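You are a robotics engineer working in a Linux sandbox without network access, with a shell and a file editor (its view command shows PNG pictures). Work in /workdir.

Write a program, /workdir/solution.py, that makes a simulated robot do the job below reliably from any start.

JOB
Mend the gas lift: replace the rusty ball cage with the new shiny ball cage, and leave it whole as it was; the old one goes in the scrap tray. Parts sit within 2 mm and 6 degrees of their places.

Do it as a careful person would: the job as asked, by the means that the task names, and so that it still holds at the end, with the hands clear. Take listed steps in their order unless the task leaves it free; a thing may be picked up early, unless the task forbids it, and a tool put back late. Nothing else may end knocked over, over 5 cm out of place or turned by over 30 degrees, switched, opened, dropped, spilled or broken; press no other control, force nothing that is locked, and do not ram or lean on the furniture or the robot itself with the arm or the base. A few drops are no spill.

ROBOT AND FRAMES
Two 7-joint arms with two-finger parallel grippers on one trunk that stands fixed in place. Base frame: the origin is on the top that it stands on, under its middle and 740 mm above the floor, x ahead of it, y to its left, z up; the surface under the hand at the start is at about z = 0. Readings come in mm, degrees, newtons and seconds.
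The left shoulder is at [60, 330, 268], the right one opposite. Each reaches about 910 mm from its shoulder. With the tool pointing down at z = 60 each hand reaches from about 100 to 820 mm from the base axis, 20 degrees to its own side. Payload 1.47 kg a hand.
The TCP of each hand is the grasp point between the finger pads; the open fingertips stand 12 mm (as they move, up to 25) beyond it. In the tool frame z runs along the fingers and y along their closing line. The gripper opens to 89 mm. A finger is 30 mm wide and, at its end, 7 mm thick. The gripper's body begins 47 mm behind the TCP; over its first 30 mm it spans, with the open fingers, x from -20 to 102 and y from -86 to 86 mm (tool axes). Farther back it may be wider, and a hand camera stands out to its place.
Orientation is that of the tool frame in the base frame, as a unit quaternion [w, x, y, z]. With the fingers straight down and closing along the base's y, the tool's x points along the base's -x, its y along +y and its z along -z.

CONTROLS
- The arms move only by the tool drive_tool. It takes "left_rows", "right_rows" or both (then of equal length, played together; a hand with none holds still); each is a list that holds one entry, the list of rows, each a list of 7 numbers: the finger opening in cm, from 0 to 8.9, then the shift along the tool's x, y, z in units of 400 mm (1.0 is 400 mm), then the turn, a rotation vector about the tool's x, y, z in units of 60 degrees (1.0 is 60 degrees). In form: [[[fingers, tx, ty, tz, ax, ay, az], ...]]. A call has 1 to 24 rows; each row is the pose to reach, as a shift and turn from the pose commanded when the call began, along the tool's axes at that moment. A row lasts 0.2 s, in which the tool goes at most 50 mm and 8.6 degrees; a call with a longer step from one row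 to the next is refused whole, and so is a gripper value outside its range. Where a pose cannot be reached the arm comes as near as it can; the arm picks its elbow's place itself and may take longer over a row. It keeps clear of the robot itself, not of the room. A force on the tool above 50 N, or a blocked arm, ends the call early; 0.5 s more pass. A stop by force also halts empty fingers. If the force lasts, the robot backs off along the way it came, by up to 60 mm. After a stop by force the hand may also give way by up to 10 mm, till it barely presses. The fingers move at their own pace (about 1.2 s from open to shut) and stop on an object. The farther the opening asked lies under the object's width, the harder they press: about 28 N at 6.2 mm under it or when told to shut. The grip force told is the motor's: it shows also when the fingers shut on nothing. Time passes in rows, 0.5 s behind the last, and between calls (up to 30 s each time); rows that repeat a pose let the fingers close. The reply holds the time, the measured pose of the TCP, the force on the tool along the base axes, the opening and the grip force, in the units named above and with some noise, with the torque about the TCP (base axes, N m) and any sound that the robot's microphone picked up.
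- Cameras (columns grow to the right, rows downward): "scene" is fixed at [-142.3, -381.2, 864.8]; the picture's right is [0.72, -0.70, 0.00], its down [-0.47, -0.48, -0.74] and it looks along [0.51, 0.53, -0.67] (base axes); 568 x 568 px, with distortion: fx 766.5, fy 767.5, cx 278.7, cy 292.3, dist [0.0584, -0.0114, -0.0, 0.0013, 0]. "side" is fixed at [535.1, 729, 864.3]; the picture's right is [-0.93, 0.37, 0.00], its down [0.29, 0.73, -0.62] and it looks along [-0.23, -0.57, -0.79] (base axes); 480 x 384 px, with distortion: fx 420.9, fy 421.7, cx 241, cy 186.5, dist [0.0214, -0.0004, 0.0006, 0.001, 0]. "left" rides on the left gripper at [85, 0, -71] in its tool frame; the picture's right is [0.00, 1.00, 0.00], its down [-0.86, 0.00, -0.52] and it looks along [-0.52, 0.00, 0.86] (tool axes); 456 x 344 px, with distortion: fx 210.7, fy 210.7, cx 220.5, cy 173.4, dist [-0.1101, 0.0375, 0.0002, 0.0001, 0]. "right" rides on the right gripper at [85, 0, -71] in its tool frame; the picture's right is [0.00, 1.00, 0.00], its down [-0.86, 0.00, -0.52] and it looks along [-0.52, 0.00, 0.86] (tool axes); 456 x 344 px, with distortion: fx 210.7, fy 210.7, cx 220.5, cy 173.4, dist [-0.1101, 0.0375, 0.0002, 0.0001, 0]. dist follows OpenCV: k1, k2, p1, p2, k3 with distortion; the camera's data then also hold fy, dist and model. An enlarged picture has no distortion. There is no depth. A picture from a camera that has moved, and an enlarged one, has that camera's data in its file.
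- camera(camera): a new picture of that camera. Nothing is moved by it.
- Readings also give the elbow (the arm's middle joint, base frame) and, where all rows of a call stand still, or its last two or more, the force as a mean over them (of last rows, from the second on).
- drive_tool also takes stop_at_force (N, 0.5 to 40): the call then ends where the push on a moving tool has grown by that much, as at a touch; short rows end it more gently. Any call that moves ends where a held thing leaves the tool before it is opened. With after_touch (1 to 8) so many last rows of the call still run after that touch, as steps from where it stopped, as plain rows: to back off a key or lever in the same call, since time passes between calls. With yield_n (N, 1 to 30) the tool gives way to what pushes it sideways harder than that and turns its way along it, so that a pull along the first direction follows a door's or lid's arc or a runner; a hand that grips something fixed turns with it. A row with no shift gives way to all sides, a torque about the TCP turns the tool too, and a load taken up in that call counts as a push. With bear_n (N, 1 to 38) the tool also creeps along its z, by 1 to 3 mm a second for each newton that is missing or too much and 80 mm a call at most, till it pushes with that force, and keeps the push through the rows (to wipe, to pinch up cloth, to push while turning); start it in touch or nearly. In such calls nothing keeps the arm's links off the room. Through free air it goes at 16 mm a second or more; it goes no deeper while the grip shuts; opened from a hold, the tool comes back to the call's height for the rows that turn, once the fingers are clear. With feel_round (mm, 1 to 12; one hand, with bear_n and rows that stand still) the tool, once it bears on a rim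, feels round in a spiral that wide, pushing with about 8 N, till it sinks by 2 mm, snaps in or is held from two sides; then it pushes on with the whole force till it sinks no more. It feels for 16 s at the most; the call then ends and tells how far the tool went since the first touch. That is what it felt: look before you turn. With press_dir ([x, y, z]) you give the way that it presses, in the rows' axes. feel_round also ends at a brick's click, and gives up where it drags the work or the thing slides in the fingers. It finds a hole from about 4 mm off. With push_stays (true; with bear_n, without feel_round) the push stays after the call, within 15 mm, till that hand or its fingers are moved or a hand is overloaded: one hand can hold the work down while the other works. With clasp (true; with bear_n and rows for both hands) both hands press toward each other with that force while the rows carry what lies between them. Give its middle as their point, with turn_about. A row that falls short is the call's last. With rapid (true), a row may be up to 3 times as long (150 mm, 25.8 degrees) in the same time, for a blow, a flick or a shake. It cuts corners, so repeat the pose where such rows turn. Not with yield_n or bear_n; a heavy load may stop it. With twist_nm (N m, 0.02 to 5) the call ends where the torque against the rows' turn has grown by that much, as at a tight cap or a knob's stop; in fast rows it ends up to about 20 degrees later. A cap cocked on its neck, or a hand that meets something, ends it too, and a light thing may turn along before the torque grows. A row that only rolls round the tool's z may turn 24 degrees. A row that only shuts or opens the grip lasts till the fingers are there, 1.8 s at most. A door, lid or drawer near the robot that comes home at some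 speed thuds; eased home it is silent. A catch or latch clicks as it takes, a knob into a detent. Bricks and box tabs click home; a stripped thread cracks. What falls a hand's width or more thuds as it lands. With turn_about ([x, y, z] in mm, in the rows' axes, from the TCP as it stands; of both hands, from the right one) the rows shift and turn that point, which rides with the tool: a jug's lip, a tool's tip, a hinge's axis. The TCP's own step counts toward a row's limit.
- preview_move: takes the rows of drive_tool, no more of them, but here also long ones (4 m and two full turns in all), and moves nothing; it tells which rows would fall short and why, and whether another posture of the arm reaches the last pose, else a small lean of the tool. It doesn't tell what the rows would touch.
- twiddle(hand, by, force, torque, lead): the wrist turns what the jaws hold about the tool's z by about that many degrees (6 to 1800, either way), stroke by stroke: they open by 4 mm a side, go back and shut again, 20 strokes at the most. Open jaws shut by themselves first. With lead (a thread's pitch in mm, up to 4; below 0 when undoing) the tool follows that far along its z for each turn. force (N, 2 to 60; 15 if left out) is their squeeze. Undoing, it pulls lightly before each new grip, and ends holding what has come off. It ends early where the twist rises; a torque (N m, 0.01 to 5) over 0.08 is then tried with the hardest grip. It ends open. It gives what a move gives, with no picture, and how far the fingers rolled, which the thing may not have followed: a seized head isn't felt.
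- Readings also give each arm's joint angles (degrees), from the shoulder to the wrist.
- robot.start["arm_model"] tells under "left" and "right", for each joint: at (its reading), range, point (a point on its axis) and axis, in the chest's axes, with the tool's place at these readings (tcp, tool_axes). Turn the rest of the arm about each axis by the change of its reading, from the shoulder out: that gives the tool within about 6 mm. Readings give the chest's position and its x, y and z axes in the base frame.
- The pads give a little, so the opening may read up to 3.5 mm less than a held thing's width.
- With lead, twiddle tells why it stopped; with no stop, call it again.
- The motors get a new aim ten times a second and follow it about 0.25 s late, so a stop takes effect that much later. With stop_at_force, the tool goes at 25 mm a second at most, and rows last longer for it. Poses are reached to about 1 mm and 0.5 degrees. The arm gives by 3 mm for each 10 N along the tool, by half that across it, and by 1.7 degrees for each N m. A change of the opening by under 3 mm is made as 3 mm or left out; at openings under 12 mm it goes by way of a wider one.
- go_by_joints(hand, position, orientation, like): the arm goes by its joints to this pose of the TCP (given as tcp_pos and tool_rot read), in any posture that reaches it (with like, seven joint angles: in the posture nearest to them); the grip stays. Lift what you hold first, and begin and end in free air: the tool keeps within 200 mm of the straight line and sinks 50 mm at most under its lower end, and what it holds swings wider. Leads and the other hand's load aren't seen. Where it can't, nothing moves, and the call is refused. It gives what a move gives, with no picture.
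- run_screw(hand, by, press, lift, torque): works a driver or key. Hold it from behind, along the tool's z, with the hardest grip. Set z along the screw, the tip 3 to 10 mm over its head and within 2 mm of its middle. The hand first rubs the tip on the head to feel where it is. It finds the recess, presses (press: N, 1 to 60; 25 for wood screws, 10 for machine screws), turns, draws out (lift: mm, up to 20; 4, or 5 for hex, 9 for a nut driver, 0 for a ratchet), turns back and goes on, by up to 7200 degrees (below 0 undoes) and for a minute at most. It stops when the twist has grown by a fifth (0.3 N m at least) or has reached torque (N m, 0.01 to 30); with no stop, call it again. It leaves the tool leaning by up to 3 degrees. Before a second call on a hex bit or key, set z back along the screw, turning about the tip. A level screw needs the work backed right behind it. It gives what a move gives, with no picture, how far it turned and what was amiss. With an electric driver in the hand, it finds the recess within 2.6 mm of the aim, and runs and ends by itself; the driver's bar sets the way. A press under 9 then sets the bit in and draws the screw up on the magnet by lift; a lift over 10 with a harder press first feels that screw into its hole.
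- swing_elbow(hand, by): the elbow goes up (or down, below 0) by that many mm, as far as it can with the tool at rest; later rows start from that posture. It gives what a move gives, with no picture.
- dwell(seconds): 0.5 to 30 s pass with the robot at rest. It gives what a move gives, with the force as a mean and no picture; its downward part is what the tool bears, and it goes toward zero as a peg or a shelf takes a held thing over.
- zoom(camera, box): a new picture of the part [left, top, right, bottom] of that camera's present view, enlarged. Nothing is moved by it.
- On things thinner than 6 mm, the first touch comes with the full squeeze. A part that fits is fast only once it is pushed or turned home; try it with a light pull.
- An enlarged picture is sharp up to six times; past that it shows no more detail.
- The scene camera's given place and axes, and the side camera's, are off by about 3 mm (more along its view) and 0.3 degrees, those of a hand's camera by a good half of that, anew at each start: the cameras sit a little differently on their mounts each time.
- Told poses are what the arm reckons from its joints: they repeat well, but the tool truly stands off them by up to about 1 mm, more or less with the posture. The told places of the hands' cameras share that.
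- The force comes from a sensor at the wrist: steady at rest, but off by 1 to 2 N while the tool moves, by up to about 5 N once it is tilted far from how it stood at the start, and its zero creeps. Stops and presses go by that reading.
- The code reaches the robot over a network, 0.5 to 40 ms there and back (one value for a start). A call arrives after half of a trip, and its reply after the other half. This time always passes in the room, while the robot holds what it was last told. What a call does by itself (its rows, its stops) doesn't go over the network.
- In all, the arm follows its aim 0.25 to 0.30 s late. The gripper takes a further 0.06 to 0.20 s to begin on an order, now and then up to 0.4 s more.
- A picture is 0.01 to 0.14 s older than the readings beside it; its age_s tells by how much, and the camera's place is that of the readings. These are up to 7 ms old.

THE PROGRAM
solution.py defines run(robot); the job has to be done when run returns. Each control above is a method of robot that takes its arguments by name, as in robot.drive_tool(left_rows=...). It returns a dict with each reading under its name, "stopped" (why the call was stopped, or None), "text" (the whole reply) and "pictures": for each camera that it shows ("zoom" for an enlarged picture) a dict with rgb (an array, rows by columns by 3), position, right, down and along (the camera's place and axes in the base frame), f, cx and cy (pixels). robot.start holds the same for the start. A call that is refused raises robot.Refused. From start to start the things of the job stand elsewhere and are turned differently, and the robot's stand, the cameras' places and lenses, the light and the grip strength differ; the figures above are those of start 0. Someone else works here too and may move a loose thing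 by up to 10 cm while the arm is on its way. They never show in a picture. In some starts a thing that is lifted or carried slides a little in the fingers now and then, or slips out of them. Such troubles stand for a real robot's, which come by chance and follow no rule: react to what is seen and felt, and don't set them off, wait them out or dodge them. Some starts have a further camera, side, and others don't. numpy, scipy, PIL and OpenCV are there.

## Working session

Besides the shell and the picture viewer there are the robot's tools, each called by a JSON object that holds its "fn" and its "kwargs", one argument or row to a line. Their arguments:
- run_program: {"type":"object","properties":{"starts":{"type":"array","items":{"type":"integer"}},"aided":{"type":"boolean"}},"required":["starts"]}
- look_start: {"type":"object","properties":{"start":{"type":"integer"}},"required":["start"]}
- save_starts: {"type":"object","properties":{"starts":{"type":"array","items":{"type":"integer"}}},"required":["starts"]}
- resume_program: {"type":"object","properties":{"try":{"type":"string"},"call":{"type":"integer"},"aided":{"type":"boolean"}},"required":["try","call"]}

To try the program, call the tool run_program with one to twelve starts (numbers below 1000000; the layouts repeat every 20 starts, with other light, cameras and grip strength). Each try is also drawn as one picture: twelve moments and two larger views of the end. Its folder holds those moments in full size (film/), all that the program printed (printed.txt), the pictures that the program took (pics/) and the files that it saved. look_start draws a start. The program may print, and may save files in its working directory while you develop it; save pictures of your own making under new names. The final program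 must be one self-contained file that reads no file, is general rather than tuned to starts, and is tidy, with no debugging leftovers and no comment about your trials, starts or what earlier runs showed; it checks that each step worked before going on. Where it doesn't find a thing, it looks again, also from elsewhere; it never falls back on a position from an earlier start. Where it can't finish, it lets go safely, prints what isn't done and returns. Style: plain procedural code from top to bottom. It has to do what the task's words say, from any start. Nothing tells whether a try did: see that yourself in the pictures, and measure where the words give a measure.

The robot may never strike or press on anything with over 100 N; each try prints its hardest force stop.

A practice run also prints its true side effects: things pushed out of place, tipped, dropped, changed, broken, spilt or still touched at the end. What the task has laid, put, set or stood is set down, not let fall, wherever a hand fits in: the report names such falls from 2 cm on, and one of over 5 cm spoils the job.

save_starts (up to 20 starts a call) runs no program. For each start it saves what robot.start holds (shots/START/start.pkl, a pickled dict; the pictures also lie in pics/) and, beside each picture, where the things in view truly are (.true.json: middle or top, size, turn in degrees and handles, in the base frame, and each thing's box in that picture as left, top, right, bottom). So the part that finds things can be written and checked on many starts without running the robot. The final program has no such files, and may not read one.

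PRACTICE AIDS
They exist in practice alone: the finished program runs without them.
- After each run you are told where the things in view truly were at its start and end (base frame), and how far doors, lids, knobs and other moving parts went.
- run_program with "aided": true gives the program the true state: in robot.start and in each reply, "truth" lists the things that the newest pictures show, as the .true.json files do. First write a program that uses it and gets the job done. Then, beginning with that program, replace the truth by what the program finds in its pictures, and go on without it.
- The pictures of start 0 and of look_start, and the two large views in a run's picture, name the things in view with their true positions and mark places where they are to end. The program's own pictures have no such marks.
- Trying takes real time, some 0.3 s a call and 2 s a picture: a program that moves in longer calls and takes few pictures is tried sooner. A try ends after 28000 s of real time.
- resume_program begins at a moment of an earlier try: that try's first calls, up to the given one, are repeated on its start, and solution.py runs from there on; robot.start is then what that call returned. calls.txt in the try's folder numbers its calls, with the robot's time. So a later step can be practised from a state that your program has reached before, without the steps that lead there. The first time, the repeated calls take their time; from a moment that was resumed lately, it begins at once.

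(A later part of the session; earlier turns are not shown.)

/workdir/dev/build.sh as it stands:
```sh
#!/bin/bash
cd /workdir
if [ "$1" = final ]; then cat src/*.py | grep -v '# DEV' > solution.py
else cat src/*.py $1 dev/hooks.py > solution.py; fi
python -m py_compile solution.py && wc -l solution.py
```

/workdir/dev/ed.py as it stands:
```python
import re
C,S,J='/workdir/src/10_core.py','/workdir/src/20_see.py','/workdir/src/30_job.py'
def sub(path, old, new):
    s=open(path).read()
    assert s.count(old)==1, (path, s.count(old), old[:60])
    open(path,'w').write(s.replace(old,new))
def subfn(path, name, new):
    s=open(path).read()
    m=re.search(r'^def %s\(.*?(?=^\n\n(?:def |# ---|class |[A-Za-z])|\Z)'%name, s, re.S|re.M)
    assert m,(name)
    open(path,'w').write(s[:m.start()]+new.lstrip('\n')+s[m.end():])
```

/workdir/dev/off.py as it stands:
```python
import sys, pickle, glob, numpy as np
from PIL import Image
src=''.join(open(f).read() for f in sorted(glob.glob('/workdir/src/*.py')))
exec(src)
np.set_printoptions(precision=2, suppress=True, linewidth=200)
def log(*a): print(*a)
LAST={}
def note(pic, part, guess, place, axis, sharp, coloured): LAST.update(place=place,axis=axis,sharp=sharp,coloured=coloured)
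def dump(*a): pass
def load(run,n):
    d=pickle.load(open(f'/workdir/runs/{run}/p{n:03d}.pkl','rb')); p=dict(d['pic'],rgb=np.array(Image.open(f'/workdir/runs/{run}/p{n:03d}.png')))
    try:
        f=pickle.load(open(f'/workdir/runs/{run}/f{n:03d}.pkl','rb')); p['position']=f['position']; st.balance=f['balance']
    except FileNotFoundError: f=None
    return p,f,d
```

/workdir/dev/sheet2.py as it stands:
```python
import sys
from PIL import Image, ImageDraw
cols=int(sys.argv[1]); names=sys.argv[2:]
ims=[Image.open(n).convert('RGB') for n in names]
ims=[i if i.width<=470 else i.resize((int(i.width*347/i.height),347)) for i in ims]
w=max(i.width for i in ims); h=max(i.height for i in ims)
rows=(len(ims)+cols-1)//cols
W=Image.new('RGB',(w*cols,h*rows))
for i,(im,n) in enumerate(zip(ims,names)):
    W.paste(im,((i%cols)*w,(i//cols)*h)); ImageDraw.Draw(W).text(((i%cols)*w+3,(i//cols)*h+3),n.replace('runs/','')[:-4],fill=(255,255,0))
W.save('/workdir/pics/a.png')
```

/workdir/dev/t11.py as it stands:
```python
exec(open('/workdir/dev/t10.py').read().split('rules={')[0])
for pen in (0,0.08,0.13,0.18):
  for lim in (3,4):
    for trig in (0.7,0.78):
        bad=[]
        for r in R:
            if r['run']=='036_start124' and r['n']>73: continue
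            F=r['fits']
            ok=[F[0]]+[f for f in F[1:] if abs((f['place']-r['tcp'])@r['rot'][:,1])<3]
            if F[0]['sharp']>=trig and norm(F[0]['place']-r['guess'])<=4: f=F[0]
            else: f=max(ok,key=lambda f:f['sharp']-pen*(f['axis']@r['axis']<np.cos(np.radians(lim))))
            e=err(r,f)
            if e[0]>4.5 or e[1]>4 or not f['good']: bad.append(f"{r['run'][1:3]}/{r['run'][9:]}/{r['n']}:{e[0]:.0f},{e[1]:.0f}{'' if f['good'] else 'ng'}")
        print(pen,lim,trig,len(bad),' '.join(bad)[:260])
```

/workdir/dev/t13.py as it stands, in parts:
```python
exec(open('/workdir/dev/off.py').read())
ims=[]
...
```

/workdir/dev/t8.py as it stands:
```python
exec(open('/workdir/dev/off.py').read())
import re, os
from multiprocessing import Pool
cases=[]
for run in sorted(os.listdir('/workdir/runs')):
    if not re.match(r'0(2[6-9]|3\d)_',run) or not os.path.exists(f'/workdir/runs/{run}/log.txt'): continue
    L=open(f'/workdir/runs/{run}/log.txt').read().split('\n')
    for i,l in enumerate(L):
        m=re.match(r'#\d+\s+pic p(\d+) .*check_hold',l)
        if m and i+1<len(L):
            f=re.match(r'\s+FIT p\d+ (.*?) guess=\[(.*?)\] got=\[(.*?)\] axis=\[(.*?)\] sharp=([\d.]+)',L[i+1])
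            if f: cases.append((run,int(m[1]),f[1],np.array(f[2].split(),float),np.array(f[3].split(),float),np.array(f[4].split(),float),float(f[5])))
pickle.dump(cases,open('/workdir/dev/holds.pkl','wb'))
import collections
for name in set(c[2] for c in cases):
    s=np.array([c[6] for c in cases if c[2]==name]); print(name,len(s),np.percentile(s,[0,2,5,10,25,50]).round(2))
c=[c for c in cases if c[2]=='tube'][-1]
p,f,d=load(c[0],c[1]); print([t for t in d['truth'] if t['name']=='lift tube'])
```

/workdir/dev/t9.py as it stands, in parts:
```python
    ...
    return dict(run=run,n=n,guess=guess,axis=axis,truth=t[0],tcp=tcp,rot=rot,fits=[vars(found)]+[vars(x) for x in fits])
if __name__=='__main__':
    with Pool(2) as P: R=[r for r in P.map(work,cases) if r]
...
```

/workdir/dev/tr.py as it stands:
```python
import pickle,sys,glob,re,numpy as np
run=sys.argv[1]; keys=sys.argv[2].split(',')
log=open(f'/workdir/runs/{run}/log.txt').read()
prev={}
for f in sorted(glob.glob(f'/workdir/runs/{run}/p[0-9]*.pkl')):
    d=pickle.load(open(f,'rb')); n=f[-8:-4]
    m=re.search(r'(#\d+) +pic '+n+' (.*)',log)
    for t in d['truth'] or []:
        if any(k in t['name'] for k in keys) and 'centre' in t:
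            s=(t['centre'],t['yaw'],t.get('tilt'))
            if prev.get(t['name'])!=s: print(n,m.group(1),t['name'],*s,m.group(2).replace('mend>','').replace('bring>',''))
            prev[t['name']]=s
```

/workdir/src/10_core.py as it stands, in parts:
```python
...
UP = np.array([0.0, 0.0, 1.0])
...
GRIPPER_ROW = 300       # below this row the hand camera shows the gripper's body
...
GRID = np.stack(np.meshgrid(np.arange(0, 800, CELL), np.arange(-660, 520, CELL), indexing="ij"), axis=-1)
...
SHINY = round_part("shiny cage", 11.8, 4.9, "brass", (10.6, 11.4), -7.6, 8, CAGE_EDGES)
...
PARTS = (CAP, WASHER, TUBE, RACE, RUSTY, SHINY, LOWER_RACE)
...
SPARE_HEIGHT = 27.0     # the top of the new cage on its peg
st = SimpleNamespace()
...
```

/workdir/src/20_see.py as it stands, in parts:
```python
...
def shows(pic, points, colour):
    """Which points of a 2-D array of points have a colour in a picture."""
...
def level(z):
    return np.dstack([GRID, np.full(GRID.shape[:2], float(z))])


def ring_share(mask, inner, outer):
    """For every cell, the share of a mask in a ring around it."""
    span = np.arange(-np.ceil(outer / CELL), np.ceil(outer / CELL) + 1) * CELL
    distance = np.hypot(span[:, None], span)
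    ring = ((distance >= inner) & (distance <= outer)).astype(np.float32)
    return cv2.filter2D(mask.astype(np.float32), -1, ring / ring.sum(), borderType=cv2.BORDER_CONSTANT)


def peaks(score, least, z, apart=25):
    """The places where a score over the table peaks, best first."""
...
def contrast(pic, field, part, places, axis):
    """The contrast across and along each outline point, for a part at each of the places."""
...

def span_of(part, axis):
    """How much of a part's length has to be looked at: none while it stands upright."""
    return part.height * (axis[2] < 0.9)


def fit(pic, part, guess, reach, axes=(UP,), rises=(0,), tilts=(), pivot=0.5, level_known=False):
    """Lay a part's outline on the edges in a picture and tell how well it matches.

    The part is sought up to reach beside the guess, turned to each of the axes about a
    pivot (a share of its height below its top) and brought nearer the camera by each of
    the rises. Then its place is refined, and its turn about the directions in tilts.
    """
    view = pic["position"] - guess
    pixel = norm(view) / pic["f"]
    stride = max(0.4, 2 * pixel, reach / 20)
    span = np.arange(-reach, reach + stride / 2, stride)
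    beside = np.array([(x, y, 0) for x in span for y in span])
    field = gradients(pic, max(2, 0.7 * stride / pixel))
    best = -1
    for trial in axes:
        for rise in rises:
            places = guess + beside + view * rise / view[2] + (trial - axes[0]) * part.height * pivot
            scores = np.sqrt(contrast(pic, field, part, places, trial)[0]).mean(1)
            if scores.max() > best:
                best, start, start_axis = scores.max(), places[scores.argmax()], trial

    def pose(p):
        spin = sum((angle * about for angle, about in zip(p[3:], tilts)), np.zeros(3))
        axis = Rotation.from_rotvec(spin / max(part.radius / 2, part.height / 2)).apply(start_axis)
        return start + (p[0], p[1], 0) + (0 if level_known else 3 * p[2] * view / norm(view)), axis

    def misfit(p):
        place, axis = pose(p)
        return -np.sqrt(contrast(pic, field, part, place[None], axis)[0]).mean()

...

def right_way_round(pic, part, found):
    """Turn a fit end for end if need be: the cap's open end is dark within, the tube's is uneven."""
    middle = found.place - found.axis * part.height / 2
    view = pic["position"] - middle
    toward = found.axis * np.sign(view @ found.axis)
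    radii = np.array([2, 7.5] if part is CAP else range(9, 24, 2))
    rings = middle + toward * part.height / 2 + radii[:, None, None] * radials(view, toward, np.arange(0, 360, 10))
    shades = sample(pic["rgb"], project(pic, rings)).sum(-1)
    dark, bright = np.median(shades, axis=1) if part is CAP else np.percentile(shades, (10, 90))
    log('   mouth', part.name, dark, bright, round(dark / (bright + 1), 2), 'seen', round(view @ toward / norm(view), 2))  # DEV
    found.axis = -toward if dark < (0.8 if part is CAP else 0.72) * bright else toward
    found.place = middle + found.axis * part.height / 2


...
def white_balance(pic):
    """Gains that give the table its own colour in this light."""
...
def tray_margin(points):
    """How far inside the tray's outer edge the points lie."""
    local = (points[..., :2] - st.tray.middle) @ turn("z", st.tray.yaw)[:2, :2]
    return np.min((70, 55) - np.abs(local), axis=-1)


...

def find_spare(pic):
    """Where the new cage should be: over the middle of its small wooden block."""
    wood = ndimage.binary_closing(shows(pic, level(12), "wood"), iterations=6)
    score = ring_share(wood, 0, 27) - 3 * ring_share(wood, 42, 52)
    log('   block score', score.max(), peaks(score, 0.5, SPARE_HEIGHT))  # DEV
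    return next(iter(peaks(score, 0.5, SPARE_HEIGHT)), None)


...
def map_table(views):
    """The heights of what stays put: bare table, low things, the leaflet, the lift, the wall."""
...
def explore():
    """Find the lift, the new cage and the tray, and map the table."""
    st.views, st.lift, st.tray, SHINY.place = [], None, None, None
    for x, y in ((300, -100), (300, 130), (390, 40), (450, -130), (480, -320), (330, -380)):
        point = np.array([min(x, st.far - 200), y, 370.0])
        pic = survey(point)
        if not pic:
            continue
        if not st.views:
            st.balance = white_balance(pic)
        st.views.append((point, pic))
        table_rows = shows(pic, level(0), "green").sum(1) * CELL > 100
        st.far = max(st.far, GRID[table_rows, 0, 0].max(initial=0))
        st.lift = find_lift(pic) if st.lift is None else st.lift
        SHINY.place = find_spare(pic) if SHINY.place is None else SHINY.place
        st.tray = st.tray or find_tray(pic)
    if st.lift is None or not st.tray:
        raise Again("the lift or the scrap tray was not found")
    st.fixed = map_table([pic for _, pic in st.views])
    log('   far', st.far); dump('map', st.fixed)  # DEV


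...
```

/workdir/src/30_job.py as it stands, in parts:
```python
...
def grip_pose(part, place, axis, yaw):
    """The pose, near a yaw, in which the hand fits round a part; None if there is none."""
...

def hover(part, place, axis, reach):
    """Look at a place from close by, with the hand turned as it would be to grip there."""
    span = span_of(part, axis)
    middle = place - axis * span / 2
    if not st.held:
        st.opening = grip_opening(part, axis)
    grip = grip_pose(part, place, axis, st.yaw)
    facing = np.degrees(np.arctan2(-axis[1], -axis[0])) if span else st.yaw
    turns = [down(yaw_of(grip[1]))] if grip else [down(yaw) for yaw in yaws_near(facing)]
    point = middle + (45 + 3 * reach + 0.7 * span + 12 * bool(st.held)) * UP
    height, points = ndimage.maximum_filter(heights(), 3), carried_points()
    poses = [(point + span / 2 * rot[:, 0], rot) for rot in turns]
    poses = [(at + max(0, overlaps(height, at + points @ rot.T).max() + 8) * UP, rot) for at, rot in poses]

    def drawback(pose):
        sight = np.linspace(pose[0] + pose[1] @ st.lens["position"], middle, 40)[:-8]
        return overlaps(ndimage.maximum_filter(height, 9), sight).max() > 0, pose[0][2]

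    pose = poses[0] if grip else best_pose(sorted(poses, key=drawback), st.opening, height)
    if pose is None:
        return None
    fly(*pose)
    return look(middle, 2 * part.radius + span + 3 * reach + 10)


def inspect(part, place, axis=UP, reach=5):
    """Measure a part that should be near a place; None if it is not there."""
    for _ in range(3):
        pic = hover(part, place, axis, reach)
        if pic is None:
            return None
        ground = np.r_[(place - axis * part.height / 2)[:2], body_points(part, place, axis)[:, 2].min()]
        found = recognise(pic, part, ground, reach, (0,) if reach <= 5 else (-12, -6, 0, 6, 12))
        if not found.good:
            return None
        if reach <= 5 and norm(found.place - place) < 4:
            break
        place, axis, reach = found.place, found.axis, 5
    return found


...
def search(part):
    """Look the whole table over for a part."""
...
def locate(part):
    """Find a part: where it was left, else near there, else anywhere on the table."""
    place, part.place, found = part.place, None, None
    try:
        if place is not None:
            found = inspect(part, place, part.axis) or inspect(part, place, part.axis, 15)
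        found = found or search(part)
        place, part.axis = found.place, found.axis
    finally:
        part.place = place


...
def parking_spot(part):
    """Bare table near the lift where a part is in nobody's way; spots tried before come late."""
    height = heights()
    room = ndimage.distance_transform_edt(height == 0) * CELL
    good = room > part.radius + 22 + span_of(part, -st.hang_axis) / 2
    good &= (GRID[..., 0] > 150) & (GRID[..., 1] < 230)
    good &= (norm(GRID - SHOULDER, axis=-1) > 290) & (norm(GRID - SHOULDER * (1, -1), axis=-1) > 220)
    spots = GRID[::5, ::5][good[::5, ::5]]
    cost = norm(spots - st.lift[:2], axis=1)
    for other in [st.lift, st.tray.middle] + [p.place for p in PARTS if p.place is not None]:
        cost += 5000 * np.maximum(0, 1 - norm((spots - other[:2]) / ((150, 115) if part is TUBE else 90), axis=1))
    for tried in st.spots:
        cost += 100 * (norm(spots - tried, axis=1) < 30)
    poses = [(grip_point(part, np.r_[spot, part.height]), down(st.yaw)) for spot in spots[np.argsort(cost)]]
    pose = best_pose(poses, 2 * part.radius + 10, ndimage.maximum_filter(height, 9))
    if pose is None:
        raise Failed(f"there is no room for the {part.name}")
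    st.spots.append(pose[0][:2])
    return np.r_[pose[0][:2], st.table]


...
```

View /workdir/pics/a.png

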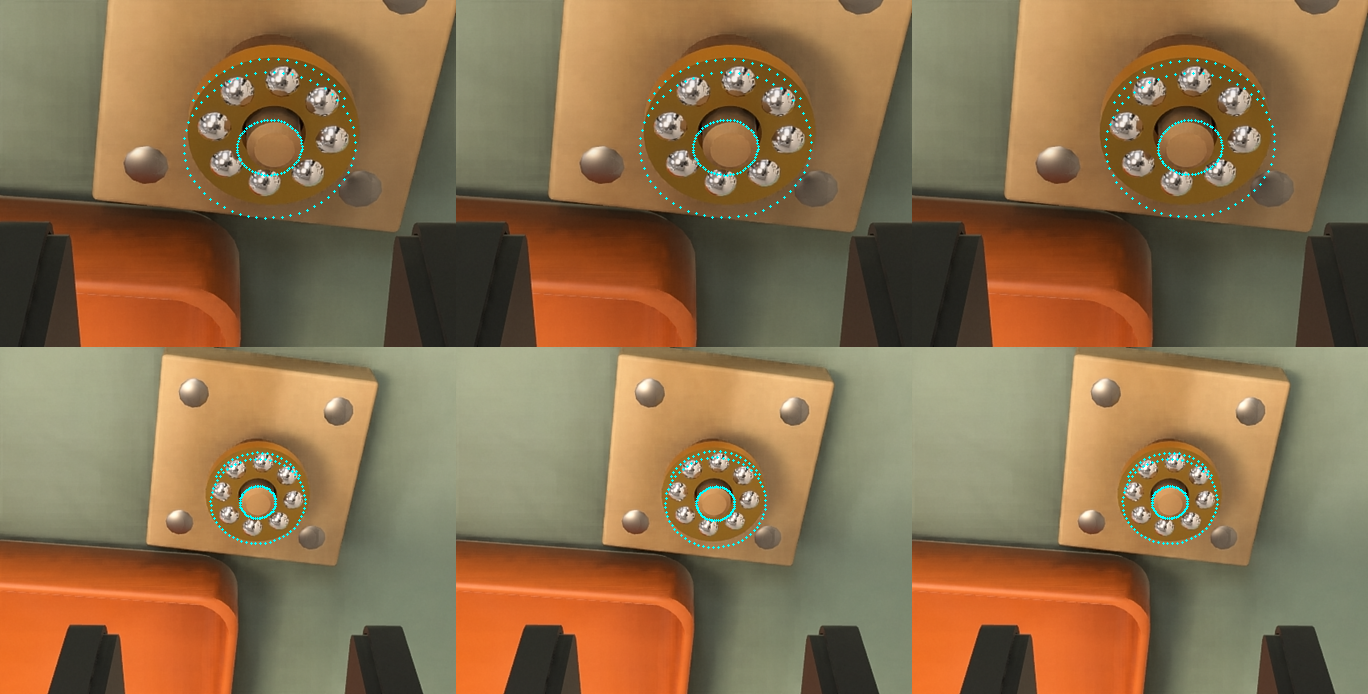

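```bash
cd /workdir; cat > dev/t14.py <<'EOF'
import sys
exec(open('/workdir/dev/off.py').read())
import re, os, inspect as _i
from multiprocessing import Pool
P={p.name:p for p in PARTS}
fitsrc=src[src.index('def fit('):src.index('def right_way_round')]
VAR={'now':None,
 'diff':'np.sqrt(np.maximum(a - b, 0))',
 'diff2':'np.sqrt(np.maximum(a - 2 * b, 0))',
 'soft':'np.sqrt(a) * a / (a + 2 * b + 1e-6)',
 'sat':'a / (a + 2 * b + 0.15)',
}
FITS={}
for k,v in VAR.items():
    if v is None: FITS[k]=fit; continue
    exec(f'def _m_{k}(a,b): return {v}')
    s=fitsrc.replace('def fit(',f'def _fit_{k}(').replace('np.sqrt(contrast(pic, field, part, places, trial)[0])',f'_m_{k}(*contrast(pic, field, part, places, trial))').replace('np.sqrt(contrast(pic, field, part, place[None], axis)[0])',f'_m_{k}(*contrast(pic, field, part, place[None], axis))')
    assert s.count('_m_')==2
    exec(s); FITS[k]=globals()[f'_fit_{k}']
cases=[]
for run in sorted(os.listdir('/workdir/runs')):
    if not re.match(r'0(2[6-9]|3\d|4\d)_',run) or not os.path.exists(f'/workdir/runs/{run}/log.txt'): continue
    L=open(f'/workdir/runs/{run}/log.txt').read().split('\n'); seen=0
    for i,l in enumerate(L):
        m=re.match(r'#\d+\s+pic p(\d+) (.*inspect>hover)',l)
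        if m and 'prepare' in m[2] and not seen:
            f=re.match(r'\s+FIT p\d+ (.*?) guess=\[(.*?)\] got=\[(.*?)\] axis=\[(.*?)\] sharp=([\d.]+)',L[i+1])
            if f: cases.append((run,int(m[1]),f[1],np.array(f[2].split(),float))); seen=1
def work(c):
    run,n,name,guess=c
    pic,f,d=load(run,n)
    return {k:(lambda o:(o.place,o.sharp,o.good))(F(pic,P[name],guess,5)) for k,F in FITS.items()}
if __name__=='__main__':
    with Pool(2) as Q: R=Q.map(work,cases)
    for k in VAR:
        s=np.array([r[k][1] for r in R]); d=np.array([r[k][0]-r['now'][0] for r in R if r['now'][1]>.8 and r[k][1]>.7])
        print(k,len(R),'notgood',sum(not r[k][2] for r in R),np.percentile(s,[0,2,5,25,50]).round(2),'diff',d.mean(0),d.std(0),[c[0][2:]for c,r in zip(cases,R) if not r[k][2]])
EOF
time OMP_NUM_THREADS=1 python dev/t14.py
```

```text
now 116 notgood 9 [0.34 0.36 0.38 0.87 0.88] diff [0. 0. 0.] [0. 0. 0.] ['7_start46', '8_start52', '9_start52', '3_start92', '4_start92', '5_start112', '6_start126', '7_start132', '9_start141']
diff 116 notgood 7 [0.37 0.38 0.4  0.87 0.88] diff [ 0.01  0.   -0.  ] [0.04 0.01 0.07] ['7_start46', '8_start52', '9_start52', '3_start92', '4_start92', '5_start112', '7_start132']
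diff2 116 notgood 7 [0.38 0.39 0.4  0.87 0.88] diff [ 0.07 -0.01 -0.12] [0.06 0.01 0.1 ] ['7_start46', '8_start52', '9_start52', '3_start92', '4_start92', '5_start112', '7_start132']
soft 116 notgood 7 [0.35 0.37 0.41 0.87 0.88] diff [ 0.09 -0.01 -0.16] [0.05 0.01 0.08] ['7_start46', '8_start52', '9_start52', '3_start92', '4_start92', '5_start112', '7_start132']
sat 116 notgood 6 [0.38 0.38 0.66 0.87 0.88] diff [ 0.13 -0.02 -0.22] [0.1  0.03 0.17] ['8_start52', '9_start52', '3_start92', '4_start92', '5_start112', '7_start132']
real	0m31.886s
user	0m58.002s
sys	0m2.690s
```

```bash
cd /workdir; for r in 027_start46 028_start52 033_start92 035_start112 037_start132; do echo $r; grep -E "block score|FIT p0(09|10|11) " runs/$r/log.txt | cut -c1-150 | head -6; done; python dev/sheet2.py 3 runs/027_start46/p009.png runs/028_start52/p009.png runs/033_start92/p009.png runs/035_start112/p009.png runs/037_start132/p009.png runs/037_start132/p001.png
```

```text
027_start46
   block score 0.9086042 [array([ 312., -132.,   27.])]
   FIT p009 cap guess=[374.49   0.82 192.04] got=[374.61   0.73 191.75] axis=[0. 0. 1.] sharp=0.95 col=1.00
   FIT p010 cap guess=[373.69   1.25 232.05] got=[374.33   1.29 231.48] axis=[-0.01 -0.    1.  ] sharp=0.94 col=1.00
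   FIT p011 cap guess=[268.31  10.03  48.18] got=[268.16  10.05  48.36] axis=[-0.01 -0.    1.  ] sharp=0.97 col=1.00
028_start52
   block score 0.8732231 [array([306., -36.,  27.])]
   FIT p009 shiny cage guess=[305.46 -27.99  26.19] got=[305.24 -28.1   26.26] axis=[0. 0. 1.] sharp=0.89 col=1.00
   FIT p010 shiny cage guess=[305.45 -27.26  50.36] got=[306.29 -26.22  49.74] axis=[-0.02  0.    1.  ] sharp=0.99 col=0.98
033_start92
   block score 0.86109143 [array([306., -40.,  27.]), array([ 310., -148.,   27.])]
   FIT p009 shiny cage guess=[306. -40.  27.] got=[305.55 -37.48  27.04] axis=[0. 0. 1.] sharp=0.38 col=0.59
   FIT p009 shiny cage guess=[307.07 -40.    30.21] got=[304.78 -37.6   30.41] axis=[ 0.2  -0.36  0.91] sharp=0.35 col=0.52
   FIT p010 shiny cage guess=[306. -40.  27.] got=[303.91 -30.07  26.81] axis=[0. 0. 1.] sharp=0.98 col=1.00
   FIT p011 shiny cage guess=[303.91 -30.07  26.81] got=[304.26 -29.92  26.42] axis=[0. 0. 1.] sharp=0.89 col=1.00
035_start112
   block score 0.8782588 [array([306., -40.,  27.])]
   FIT p009 shiny cage guess=[306. -40.  27.] got=[310.14 -36.99  26.07] axis=[0. 0. 1.] sharp=0.38 col=0.53
   FIT p009 shiny cage guess=[307.07 -40.    30.21] got=[304.74 -35.33  31.34] axis=[ 0.46 -0.02  0.89] sharp=0.36 col=0.64
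   FIT p010 shiny cage guess=[306. -40.  27.] got=[307.26 -29.8   26.91] axis=[0. 0. 1.] sharp=0.96 col=0.97
   FIT p011 shiny cage guess=[307.26 -29.8   26.91] got=[306.36 -32.1   26.52] axis=[0. 0. 1.] sharp=0.87 col=0.98
037_start132
   block score 0.8669775 [array([306., -38.,  27.])]
   FIT p009 shiny cage guess=[306. -38.  27.] got=[307.08 -38.1   26.43] axis=[0. 0. 1.] sharp=0.36 col=0.58
   FIT p009 shiny cage guess=[307.07 -38.    30.21] got=[301.23 -35.46  26.7 ] axis=[-0.84 -0.49  0.23] sharp=0.28 col=0.53
   FIT p010 shiny cage guess=[306. -38.  27.] got=[304.86 -31.04  26.85] axis=[0. 0. 1.] sharp=0.98 col=0.99
   FIT p011 shiny cage guess=[304.86 -31.04  26.85] got=[304.67 -30.92  26.9 ] axis=[0. 0. 1.] sharp=0.89 col=1.00
```

View /workdir/pics/a.png

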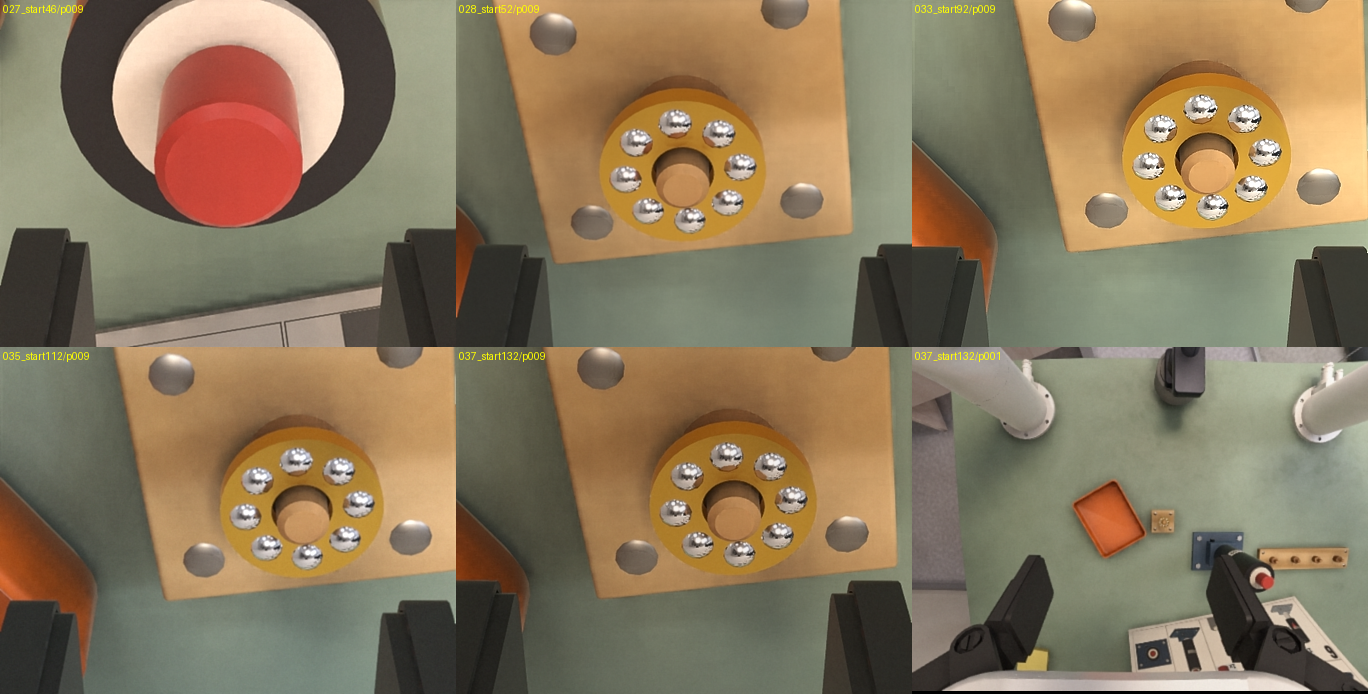

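```bash
cd /workdir; cat > dev/t15.py <<'EOF'
exec(open('/workdir/dev/t14.py').read().split('cases=[]')[0])
for k in ('diff2','soft'): del FITS[k]; del VAR[k]
cases=[]
for run in sorted(os.listdir('/workdir/runs')):
    if not re.match(r'0(3[3-9]|4\d)_',run) or not os.path.exists(f'/workdir/runs/{run}/log.txt'): continue
    L=open(f'/workdir/runs/{run}/log.txt').read().split('\n')
    for i,l in enumerate(L):
        m=re.match(r'#\d+\s+pic p(\d+) (.*(inspect>hover|check_hold|>take))$',l)
        if m:
            f=re.match(r'\s+FIT p\d+ (.*?) guess=\[(.*?)\] got=\[(.*?)\] axis=\[(.*?)\] sharp=([\d.]+) col=([\d.]+)',L[i+1])
            if f and float(f[5])>0.6 and float(f[6])>.35 and float(f[4].split()[2])>.99: cases.append((run,int(m[1]),f[1],np.array(f[3].split(),float),m[3]))
import random
random.seed(1); random.shuffle(cases); cases=cases[:900]
def work(c):
    run,n,name,place,ctx=c
    pic,f,d=load(run,n)
    rng=np.random.default_rng(n)
    out={}
    g1=place+np.r_[rng.uniform(-4,4,2),0]; g2=place+np.r_[rng.uniform(-12,12,2),0]
    for k,F in FITS.items():
        a=F(pic,P[name],g1,5); out[k]=(a.place-place,a.sharp,a.good)
        if 'hover' in ctx:
            b=F(pic,P[name],g2,15,(UP,),(-12,-6,0,6,12)); out[k+'W']=(b.place-place,b.sharp,b.good)
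    return out
if __name__=='__main__':
    with Pool(2) as Q: R=Q.map(work,cases)
    pickle.dump((cases,R),open('/workdir/dev/r15.pkl','wb'))
    for name in P:
        for k in [k+w for w in ('','W') for k in VAR]:
            X=[r[k] for c,r in zip(cases,R) if c[2]==name and k in r]
            if not X: continue
            d=np.array([x[0] for x in X]); ok=np.array([x[2] for x in X]); far=norm(d,axis=1)>2
            print(f'{name:11}{k:6} n={len(X)} notgood={np.sum(~ok)} falsegood={np.sum(ok&far)}',d[ok&~far].mean(0),d[ok&~far].std(0))
EOF
time OMP_NUM_THREADS=1 python dev/t15.py
```

```text
cap        now    n=193 notgood=0 falsegood=0 [-0.01  0.    0.02] [0.04 0.02 0.09]
cap        diff   n=193 notgood=0 falsegood=0 [ 0.03 -0.01 -0.04] [0.05 0.03 0.1 ]
cap        sat    n=193 notgood=0 falsegood=0 [ 0.15 -0.03 -0.2 ] [0.16 0.08 0.22]
cap        nowW   n=113 notgood=0 falsegood=0 [-0.   -0.   -0.01] [0.02 0.04 0.06]
cap        diffW  n=113 notgood=0 falsegood=0 [ 0.02 -0.01 -0.05] [0.03 0.04 0.07]
cap        satW   n=113 notgood=0 falsegood=0 [ 0.07 -0.01 -0.15] [0.12 0.08 0.22]
end washer now    n=37 notgood=0 falsegood=0 [-0.06  0.01  0.07] [0.16 0.03 0.18]
end washer diff   n=37 notgood=0 falsegood=0 [-0.07  0.01  0.08] [0.15 0.02 0.17]
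end washer sat    n=37 notgood=0 falsegood=0 [ 0.01  0.01 -0.08] [0.19 0.05 0.32]
end washer nowW   n=29 notgood=0 falsegood=0 [-0. -0.  0.] [0.02 0.01 0.04]
end washer diffW  n=29 notgood=0 falsegood=0 [-0.01  0.    0.01] [0.04 0.01 0.06]
end washer satW   n=29 notgood=0 falsegood=0 [ 0.04  0.   -0.11] [0.2  0.06 0.35]
tube       now    n=209 notgood=0 falsegood=2 [ 0.03  0.   -0.01] [0.25 0.12 0.1 ]
tube       diff   n=209 notgood=0 falsegood=2 [ 0.11 -0.02 -0.1 ] [0.28 0.13 0.14]
tube       sat    n=209 notgood=0 falsegood=3 [ 0.29 -0.07 -0.41] [0.29 0.17 0.27]
tube       nowW   n=106 notgood=0 falsegood=0 [-0.01  0.    0.01] [0.05 0.01 0.06]
tube       diffW  n=106 notgood=0 falsegood=0 [ 0.03 -0.01 -0.05] [0.07 0.02 0.1 ]
tube       satW   n=106 notgood=0 falsegood=1 [ 0.24 -0.06 -0.44] [0.18 0.07 0.23]
upper race now    n=182 notgood=0 falsegood=3 [-0.21  0.03  0.23] [0.29 0.06 0.33]
upper race diff   n=182 notgood=0 falsegood=2 [-0.18  0.02  0.17] [0.31 0.05 0.38]
upper race sat    n=182 notgood=0 falsegood=7 [-0.08  0.01  0.02] [0.31 0.06 0.43]
upper race nowW   n=101 notgood=0 falsegood=1 [ 0.   -0.   -0.01] [0.02 0.01 0.06]
upper race diffW  n=101 notgood=0 falsegood=1 [ 0.05 -0.01 -0.11] [0.09 0.05 0.2 ]
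upper race satW   n=101 notgood=0 falsegood=5 [ 0.13 -0.02 -0.26] [0.16 0.05 0.3 ]
rusty cage now    n=143 notgood=0 falsegood=0 [-0.07  0.01  0.08] [0.14 0.02 0.17]
rusty cage diff   n=143 notgood=0 falsegood=0 [-0.04  0.    0.04] [0.15 0.02 0.18]
rusty cage sat    n=143 notgood=0 falsegood=0 [ 0.03 -0.   -0.08] [0.19 0.03 0.28]
rusty cage nowW   n=86 notgood=1 falsegood=1 [ 0.   -0.   -0.01] [0.02 0.01 0.03]
rusty cage diffW  n=86 notgood=1 falsegood=0 [ 0.03 -0.   -0.05] [0.04 0.01 0.06]
rusty cage satW   n=86 notgood=0 falsegood=0 [ 0.1  -0.01 -0.18] [0.1  0.03 0.19]
shiny cage now    n=103 notgood=0 falsegood=0 [-0.13  0.02  0.14] [0.23 0.03 0.25]
shiny cage diff   n=103 notgood=0 falsegood=0 [-0.1   0.01  0.1 ] [0.23 0.03 0.26]
shiny cage sat    n=103 notgood=0 falsegood=0 [ 0.09 -0.01 -0.21] [0.22 0.04 0.34]
shiny cage nowW   n=74 notgood=6 falsegood=0 [ 0.   -0.   -0.01] [0.03 0.01 0.05]
shiny cage diffW  n=74 notgood=0 falsegood=0 [ 0.03 -0.   -0.04] [0.05 0.01 0.09]
shiny cage satW   n=74 notgood=0 falsegood=0 [ 0.19 -0.03 -0.35] [0.12 0.03 0.22]
lower race now    n=33 notgood=0 falsegood=0 [ 0.    0.   -0.01] [0.02 0.01 0.04]
lower race diff   n=33 notgood=0 falsegood=0 [ 0.05 -0.01 -0.1 ] [0.05 0.01 0.1 ]
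lower race sat    n=33 notgood=0 falsegood=0 [ 0.07 -0.02 -0.18] [0.15 0.04 0.26]
lower race nowW   n=17 notgood=0 falsegood=0 [ 0.01 -0.   -0.01] [0.02 0.01 0.04]
lower race diffW  n=17 notgood=0 falsegood=0 [ 0.06 -0.01 -0.11] [0.06 0.01 0.12]
lower race satW   n=17 notgood=0 falsegood=0 [ 0.08 -0.02 -0.2 ] [0.11 0.04 0.21]
real	4m53.765s
user	9m7.486s
sys	0m18.215s
```

```bash
cd /workdir; cp -r src dev/src_v4; python - <<'EOF'
import sys; sys.path.insert(0,'/workdir/dev')
from ed import *
sub(S,'''def span_of(part, axis):''','''def likeness(pic, field, part, places, axis):
    """How strongly edges run along the outline, for each of the places; glitter counts for little."""
    across, along = contrast(pic, field, part, places, axis)
    return np.sqrt(np.maximum(across - along, 0)).mean(1)


def span_of(part, axis):''')
sub(S,'scores = np.sqrt(contrast(pic, field, part, places, trial)[0]).mean(1)','scores = likeness(pic, field, part, places, trial)')
sub(S,'return -np.sqrt(contrast(pic, field, part, place[None], axis)[0]).mean()','return -likeness(pic, field, part, place[None], axis)[0]')
subfn(S,'find_spare','''def find_spare(views):
    """Where the new cage should be: over the middle of its small wooden block."""
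    for pic in views:
        wood = shows(pic, level(12), "wood") & (tray_margin(GRID) < -8)
        wood = ndimage.binary_closing(wood, iterations=6)
        found = peaks(ring_share(wood, 0, 27) - 3 * ring_share(wood, 42, 52), 0.5, SPARE_HEIGHT)
        log('   block', found)  # DEV
        if found:
            return found[0]
    return None
''')
sub(S,'st.views, st.lift, st.tray, SHINY.place = [], None, None, None','st.views, st.lift, st.tray = [], None, None')
sub(S,'''        SHINY.place = find_spare(pic) if SHINY.place is None else SHINY.place
''','')
sub(S,'''    st.fixed = map_table([pic for _, pic in st.views])
''','''    views = [pic for _, pic in st.views]
    SHINY.place = find_spare(views)
    st.fixed = map_table(views)
''')
sub(J,'def hover(part, place, axis, reach):','def hover(part, place, axis, reach, aside):')
sub(J,'''    grip = grip_pose(part, place, axis, st.yaw)
    facing = np.degrees(np.arctan2(-axis[1], -axis[0])) if span else st.yaw
''','''    grip = grip_pose(part, place, axis, st.yaw + aside)
    facing = np.degrees(np.arctan2(-axis[1], -axis[0])) if span else st.yaw + aside
''')
sub(J,'''def inspect(part, place, axis=UP, reach=5):
    """Measure a part that should be near a place; None if it is not there."""''','''def inspect(part, place, axis=UP, reach=5, aside=0):
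    """Measure a part that should be near a place, looking from an angle aside; None if it is not there."""''')
sub(J,'pic = hover(part, place, axis, reach)','pic = hover(part, place, axis, reach, aside)')
sub(J,'''        if place is not None:
            found = inspect(part, place, part.axis) or inspect(part, place, part.axis, 15)
''','''        for reach, aside in ((5, 0), (15, 0), (15, -135)) * (place is not None):
            found = found or inspect(part, place, part.axis, reach, aside)
''')
EOF
cat > dev/t16.py <<'EOF'
exec(open('/workdir/dev/off.py').read())
import re,os,json
def log(*a): pass
E=[]
for run in sorted(os.listdir('/workdir/runs')):
    if not re.match(r'0(2[6-9]|3\d|4\d)_',run) or not os.path.exists(f'/workdir/runs/{run}/log.txt'): continue
    T=open(f'/workdir/runs/{run}/log.txt').read()
    ns=[int(n) for n in re.findall(r'pic p(\d+) \S*explore>survey\n',T)]
    if not ns: continue
    V=[]
    for n in ns:
        p,_,d=load(run,n); V.append(dict(p,rgb=p['rgb'][:GRIPPER_ROW]))
    st.balance=white_balance(V[0]); st.tray=next(filter(None,map(find_tray,V)))
    m=re.search(r'CAL \[(.*?)\]',T)
    if not m: continue
    L=np.array(m[1].split(),float)[:2]; g=find_spare(V)
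    old=re.search(r'block score \S+ \[array\(\[(.*?)\]',T)
    E.append((run,g[:2]-L+(70,130), np.array(old[1].split(','),float)[:2]-L+(70,130) if old else np.zeros(2)))
for k in (1,2):
    e=np.array([x[k] for x in E]); print(len(e),e.mean(0),e.std(0),np.abs(e).max(0),[(x[0][2:],x[k].round()) for x in E if np.abs(x[k]).max()>6][:8])
EOF
python dev/t16.py
```

```text
104 [-1.07 -1.78] [1.49 1.25] [4.95 5.05] []
104 [-0.64 -2.14] [1.9  2.06] [ 5.47 10.1 ] [('9_start52', array([ 1., -8.])), ('3_start92', array([  2., -10.])), ('4_start92', array([  2., -10.])), ('5_start112', array([ -1., -10.])), ('7_start132', array([ 1., -7.]))]
```

```bash
cd /workdir; python dev/t8.py > /dev/null; OMP_NUM_THREADS=1 python dev/t9.py; sed -i 's/for pen in (0,0.08,0.13,0.18)/for pen in (0.1,0.15,0.2)/; s/for lim in (3,4)/for lim in (3.6,)/' dev/t11.py; python dev/t11.py
```

```text
439 126
0.1 3.6 0.7 9 36/121/53:3,9 36/122/27:9,7 36/124/73:10,2 36/126/44:13,7 38/135/75:5,12 38/138/57:7,10 38/138/67:7,8 38/138/74:8,12 38/138/84:7,11
0.1 3.6 0.78 9 34/93/45:11,3 36/121/53:3,9 36/122/27:9,7 36/124/73:10,2 36/126/44:13,7 38/135/75:5,12 38/138/57:6,10 38/138/67:7,9 38/138/74:7,12
0.15 3.6 0.7 9 36/121/53:3,9 36/122/27:9,7 36/124/73:10,2 36/126/44:13,7 38/135/75:5,12 38/138/57:7,10 38/138/67:7,8 38/138/74:8,12 38/138/84:7,11
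0.15 3.6 0.78 9 34/93/45:11,3 36/121/53:3,9 36/122/27:9,7 36/124/73:10,2 36/126/44:13,7 38/135/75:5,12 38/138/57:6,10 38/138/67:7,9 38/138/74:7,12
0.2 3.6 0.7 9 36/121/53:3,9 36/122/27:9,7 36/124/73:10,2 36/126/44:28,1ng 38/135/75:5,12 38/138/57:7,10 38/138/67:7,8 38/138/74:8,12 38/138/84:7,11
0.2 3.6 0.78 10 34/93/45:11,3 36/121/53:3,9 36/122/27:9,7 36/124/73:10,2 36/126/44:28,1ng 38/135/75:5,12 38/138/57:6,10 38/138/67:7,9 38/138/74:7,12 38/138/84:7,11
```

```bash
cd /workdir; python - <<'EOF'
import sys; sys.path.insert(0,'/workdir/dev')
from ed import *
sub(J,'''        for reach, aside in ((5, 0), (15, 0), (15, -135)) * (place is not None):
            found = found or inspect(part, place, part.axis, reach, aside)
''','''        if place is not None:
            found = (inspect(part, place, part.axis) or inspect(part, place, part.axis, 15)
                     or inspect(part, place, part.axis, 15, -135))
''')
EOF
grep -E "AGAIN|hang cap|PUT cap|mouth|heard|set_down>lower.*STOP|drag_clear>(lower|drive).*" runs/039_start150/log.txt | sed 's/ F=.*J=\[[^]]*\]//; s/STOP.*//; s/attempt>//' | cut -c1-160 | head -70; python dev/tr.py 039_start150 "retaining cap" | head -40
```

```text
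#43 [51.2] bring>take>move_z>drive r p=[275.4, 201.9, 223.6] ypr=[-7.5  0.   0. ] >> heard: pop
   hang cap [0.22 2.   9.14] -> [-0.42  1.9   9.45] axis [ 0.01 -0.01 -1.  ]
AGAIN the cap slipped out of the fingers
   mouth cap 465.0 464.5 1.0 seen 0.09
   mouth cap 307.5 320.0 0.96 seen 0.31
   mouth cap 60.5 383.0 0.16 seen 0.88
   mouth cap 94.0 346.0 0.27 seen 0.87
   mouth cap 84.0 276.5 0.3 seen 0.83
   hang cap [12.    0.59 28.57] -> [10.09  0.2  31.25] axis [ 0.55 -0.    0.83]
AGAIN the cap has to be stood up first
   hang cap [10.09  0.2  31.25] -> [ 9.35  0.13 32.94] axis [ 0.53 -0.    0.85]
#85 [100.7] park>set_down>lower>move_z>drive r p=[299.7, 76.6, 26.7] ypr=[-89.9  55.2  -0.1] 
   mouth cap 291.0 287.5 1.01 seen 0.09
   mouth cap 151.0 150.0 1.0 seen 0.54
   PUT cap [300.   100.    17.64] [298.36 104.49   9.06]
   mouth cap 150.0 147.0 1.01 seen 0.49
#105 [128.0] bring>take>grip>drag_clear>lower>move_z>drive r p=[298.6, 95.3, 47.4] ypr=[-7.9 -0.2 -0.1]
#106 [129.6] bring>take>grip>drag_clear>lower>move_z>drive r p=[298.7, 95.5, 44.0] ypr=[-7.9 -0.2 -0.1] 
#108 [132.7] bring>take>grip>drag_clear>drive r p=[307.8, 67.0, 42.8] ypr=[-7.9 -0.2 -0.1]
AGAIN the cap lay in a tight place
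   mouth cap 351.5 352.5 0.99 seen 0.01
   mouth cap 259.5 268.5 0.96 seen 0.19
   mouth cap 89.5 173.5 0.51 seen 0.4
   mouth cap 147.0 147.0 0.99 seen 0.48
   mouth cap 132.0 131.5 1.0 seen 0.57
#136 [171.4] bring>take>grip>drag_clear>lower>move_z>drive r p=[305.9, 94.9, 47.5] ypr=[-7.5 -0.  -0.1]
#137 [172.9] bring>take>grip>drag_clear>lower>move_z>drive r p=[306.2, 95.3, 44.3] ypr=[-7.5 -0.  -0.1] 
#139 [176.1] bring>take>grip>drag_clear>drive r p=[317.2, 66.6, 42.8] ypr=[-7.3 -0.  -0.1]
AGAIN the cap lay in a tight place
   mouth cap 235.0 347.0 0.68 seen 0.48
   mouth cap 330.0 311.5 1.06 seen 0.91
   mouth cap 113.5 199.5 0.57 seen 0.41
   mouth cap 167.0 167.0 0.99 seen 0.47
   mouth cap 153.0 153.5 0.99 seen 0.56
   hang cap [ 9.17  0.4  16.78] -> [ 8.73 -0.13 17.04] axis [ 1.    0.01 -0.02]
AGAIN the cap has to be stood up first
   hang cap [ 8.73 -0.13 17.04] -> [ 8.84  0.32 16.74] axis [ 1.    0.01 -0.02]
#179 [225.4] park>set_down>lower>move_z>drive r p=[329.8, 100.1, 25.8] ypr=[-89.7  -1.1  -0.2] 
   mouth cap 321.0 298.0 1.07 seen 0.07
   mouth cap 175.0 174.0 1.0 seen 0.56
   PUT cap [330.   100.    17.64] [329.72 108.51   8.72]
   mouth cap 183.0 181.5 1.0 seen 0.56
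   hang cap [ 9.86  0.74 16.93] -> [ 9.13 -0.08 16.72] axis [ 1.   -0.   -0.02]
AGAIN the cap has to be stood up first
   hang cap [ 9.13 -0.08 16.72] -> [ 9.14  0.03 17.08] axis [ 1.   -0.   -0.02]
#213 [264.5] park>set_down>lower>move_z>drive r p=[380.0, 130.1, 25.8] ypr=[-90.3  -1.7  -0.1] 
   mouth cap 343.0 303.5 1.13 seen 0.06
   mouth cap 210.0 208.5 1.0 seen 0.55
   PUT cap [380.   130.    17.64] [379.73 138.8    8.65]
   mouth cap 230.0 229.5 1.0 seen 0.56
   hang cap [15.25  0.17 15.33] -> [14.27  0.11 15.52] axis [ 0.86 -0.   -0.51]
AGAIN the cap has to be stood up first
   hang cap [14.27  0.11 15.52] -> [14.69 -0.01 16.83] axis [ 0.86 -0.   -0.51]
#245 [301.3] park>set_down>lower>move_z>drive r p=[359.3, 78.2, 26.9] ypr=[-89.6  55.2   0.5] 
   mouth cap 326.0 323.5 1.0 seen 0.86
   PUT cap [360.   100.    17.64] [359.4   96.71  16.27]
   mouth cap 322.0 317.5 1.01 seen 0.85
   hang cap [ 0.63 -0.19  9.12] -> [-0.28 -0.05  9.25] axis [ 0.01 -0.   -1.  ]
   hang cap [-0.28 -0.05  9.25] -> [ 0.17 -0.06  9.15] axis [ 0.01 -0.   -1.  ]
#270 [326.8] bring>park>set_down>lower>move_z>drive r p=[300.9, 69.6, 25.2] ypr=[-7.5  0.3 -0. ] 
   mouth cap 289.0 289.5 0.99 seen 0.85
   PUT cap [300.    70.    17.64] [300.35  69.89  16.45]
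#295 [357.3] bring>park>set_down>lower>move_z>drive r p=[409.4, -9.3, 117.1] ypr=[-7.5 -0.2  0. ] 
   mouth cap 322.0 323.5 0.99 seen 0.87
   PUT cap [300.35  69.89  16.45] [300.27  69.99  16.44]
#323 [386.5] bring>park>set_down>lower>move_z>drive r p=[299.2, 69.8, 37.8] ypr=[-7.5  0.   0. ] 
#353 [417.2] bring>scrap>set_down>lower>move_z>drive r p=[177.6, -68.6, 29.3] ypr=[-7.5  0.1 -0.1] 
   mouth cap 286.0 287.0 0.99 seen 0.85
   hang cap [-0.18 -0.36  9.6 ] -> [-0.56 -0.13  9.94] axis [ 0.01 -0.   -1.  ]
   hang cap [-0.56 -0.13  9.94] -> [-0.68  0.42  9.16] axis [ 0.01 -0.   -1.  ]
p001 #5 retaining cap [275.0, 200.0, 183.0] -90.0 0 attempt>prepare>explore>survey
p011 #45 retaining cap [275.0, 202.0, 224.0] -90.0 0 attempt>take>check_hold
p012 #55 retaining cap [390.0, 97.0, 9.0] 167.0 180 attempt>locate>inspect>hover
p018 #76 retaining cap [389.0, 97.0, 33.0] 167.0 179 attempt>take>check_hold
p019 #82 retaining cap [300.0, 97.0, 50.0] 178.0 98 attempt>park>set_down>check_hold
p020 #90 retaining cap [298.0, 94.0, 10.0] 178.0 90 attempt>lies_at>inspect>hover
p023 #116 retaining cap [307.0, 93.0, 10.0] 169.0 90 attempt>locate>inspect>hover
p029 #147 retaining cap [312.0, 91.0, 10.0] 166.0 89 attempt>locate>inspect>hover
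p035 #170 retaining cap [311.0, 91.0, 33.0] 167.0 89 attempt>take>check_hold
p036 #176 retaining cap [330.0, 98.0, 41.0] 179.0 90 attempt>park>set_down>check_hold
p037 #186 retaining cap [330.0, 99.0, 10.0] -176.0 89 attempt>lies_at>inspect>hover
p040 #204 retaining cap [329.0, 99.0, 33.0] -176.0 89 attempt>take>check_hold
p041 #210 retaining cap [380.0, 129.0, 40.0] 178.0 91 attempt>park>set_down>check_hold
p042 #220 retaining cap [380.0, 129.0, 10.0] -176.0 89 attempt>lies_at>inspect>hover
p045 #236 retaining cap [380.0, 128.0, 34.0] -177.0 89 attempt>take>check_hold
p046 #242 retaining cap [360.0, 98.0, 50.0] -104.0 5 attempt>park>set_down>check_hold
p047 #251 retaining cap [359.0, 97.0, 9.0] -102.0 0 attempt>lies_at>inspect>hover
p049 #262 retaining cap [360.0, 96.0, 33.0] -102.0 0 attempt>take>check_hold
p050 #267 retaining cap [300.0, 69.0, 41.0] -102.0 0 attempt>park>set_down>check_hold
p051 #275 retaining cap [300.0, 70.0, 9.0] -102.0 0 attempt>lies_at>inspect>hover
p085 #455 retaining cap [300.0, 70.0, 32.0] -102.0 0 attempt>mount>take>check_hold
p086 #459 retaining cap [275.0, 201.0, 222.0] -102.0 0 attempt>mount>thread>check_hold
p087 #470 retaining cap [275.0, 200.0, 183.0] -102.0 0 attempt>mount>lies_at>inspect>hover
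```

```bash
cd /workdir; python - <<'EOF'
import sys; sys.path.insert(0,'/workdir/dev')
from ed import *
sub(J,'good = room > part.radius + 22 + span_of(part, -st.hang_axis) / 2','good = room > part.radius + (80 if span_of(part, -st.hang_axis) else 22)')
EOF
dev/build.sh
```

```text
1251 solution.py
```

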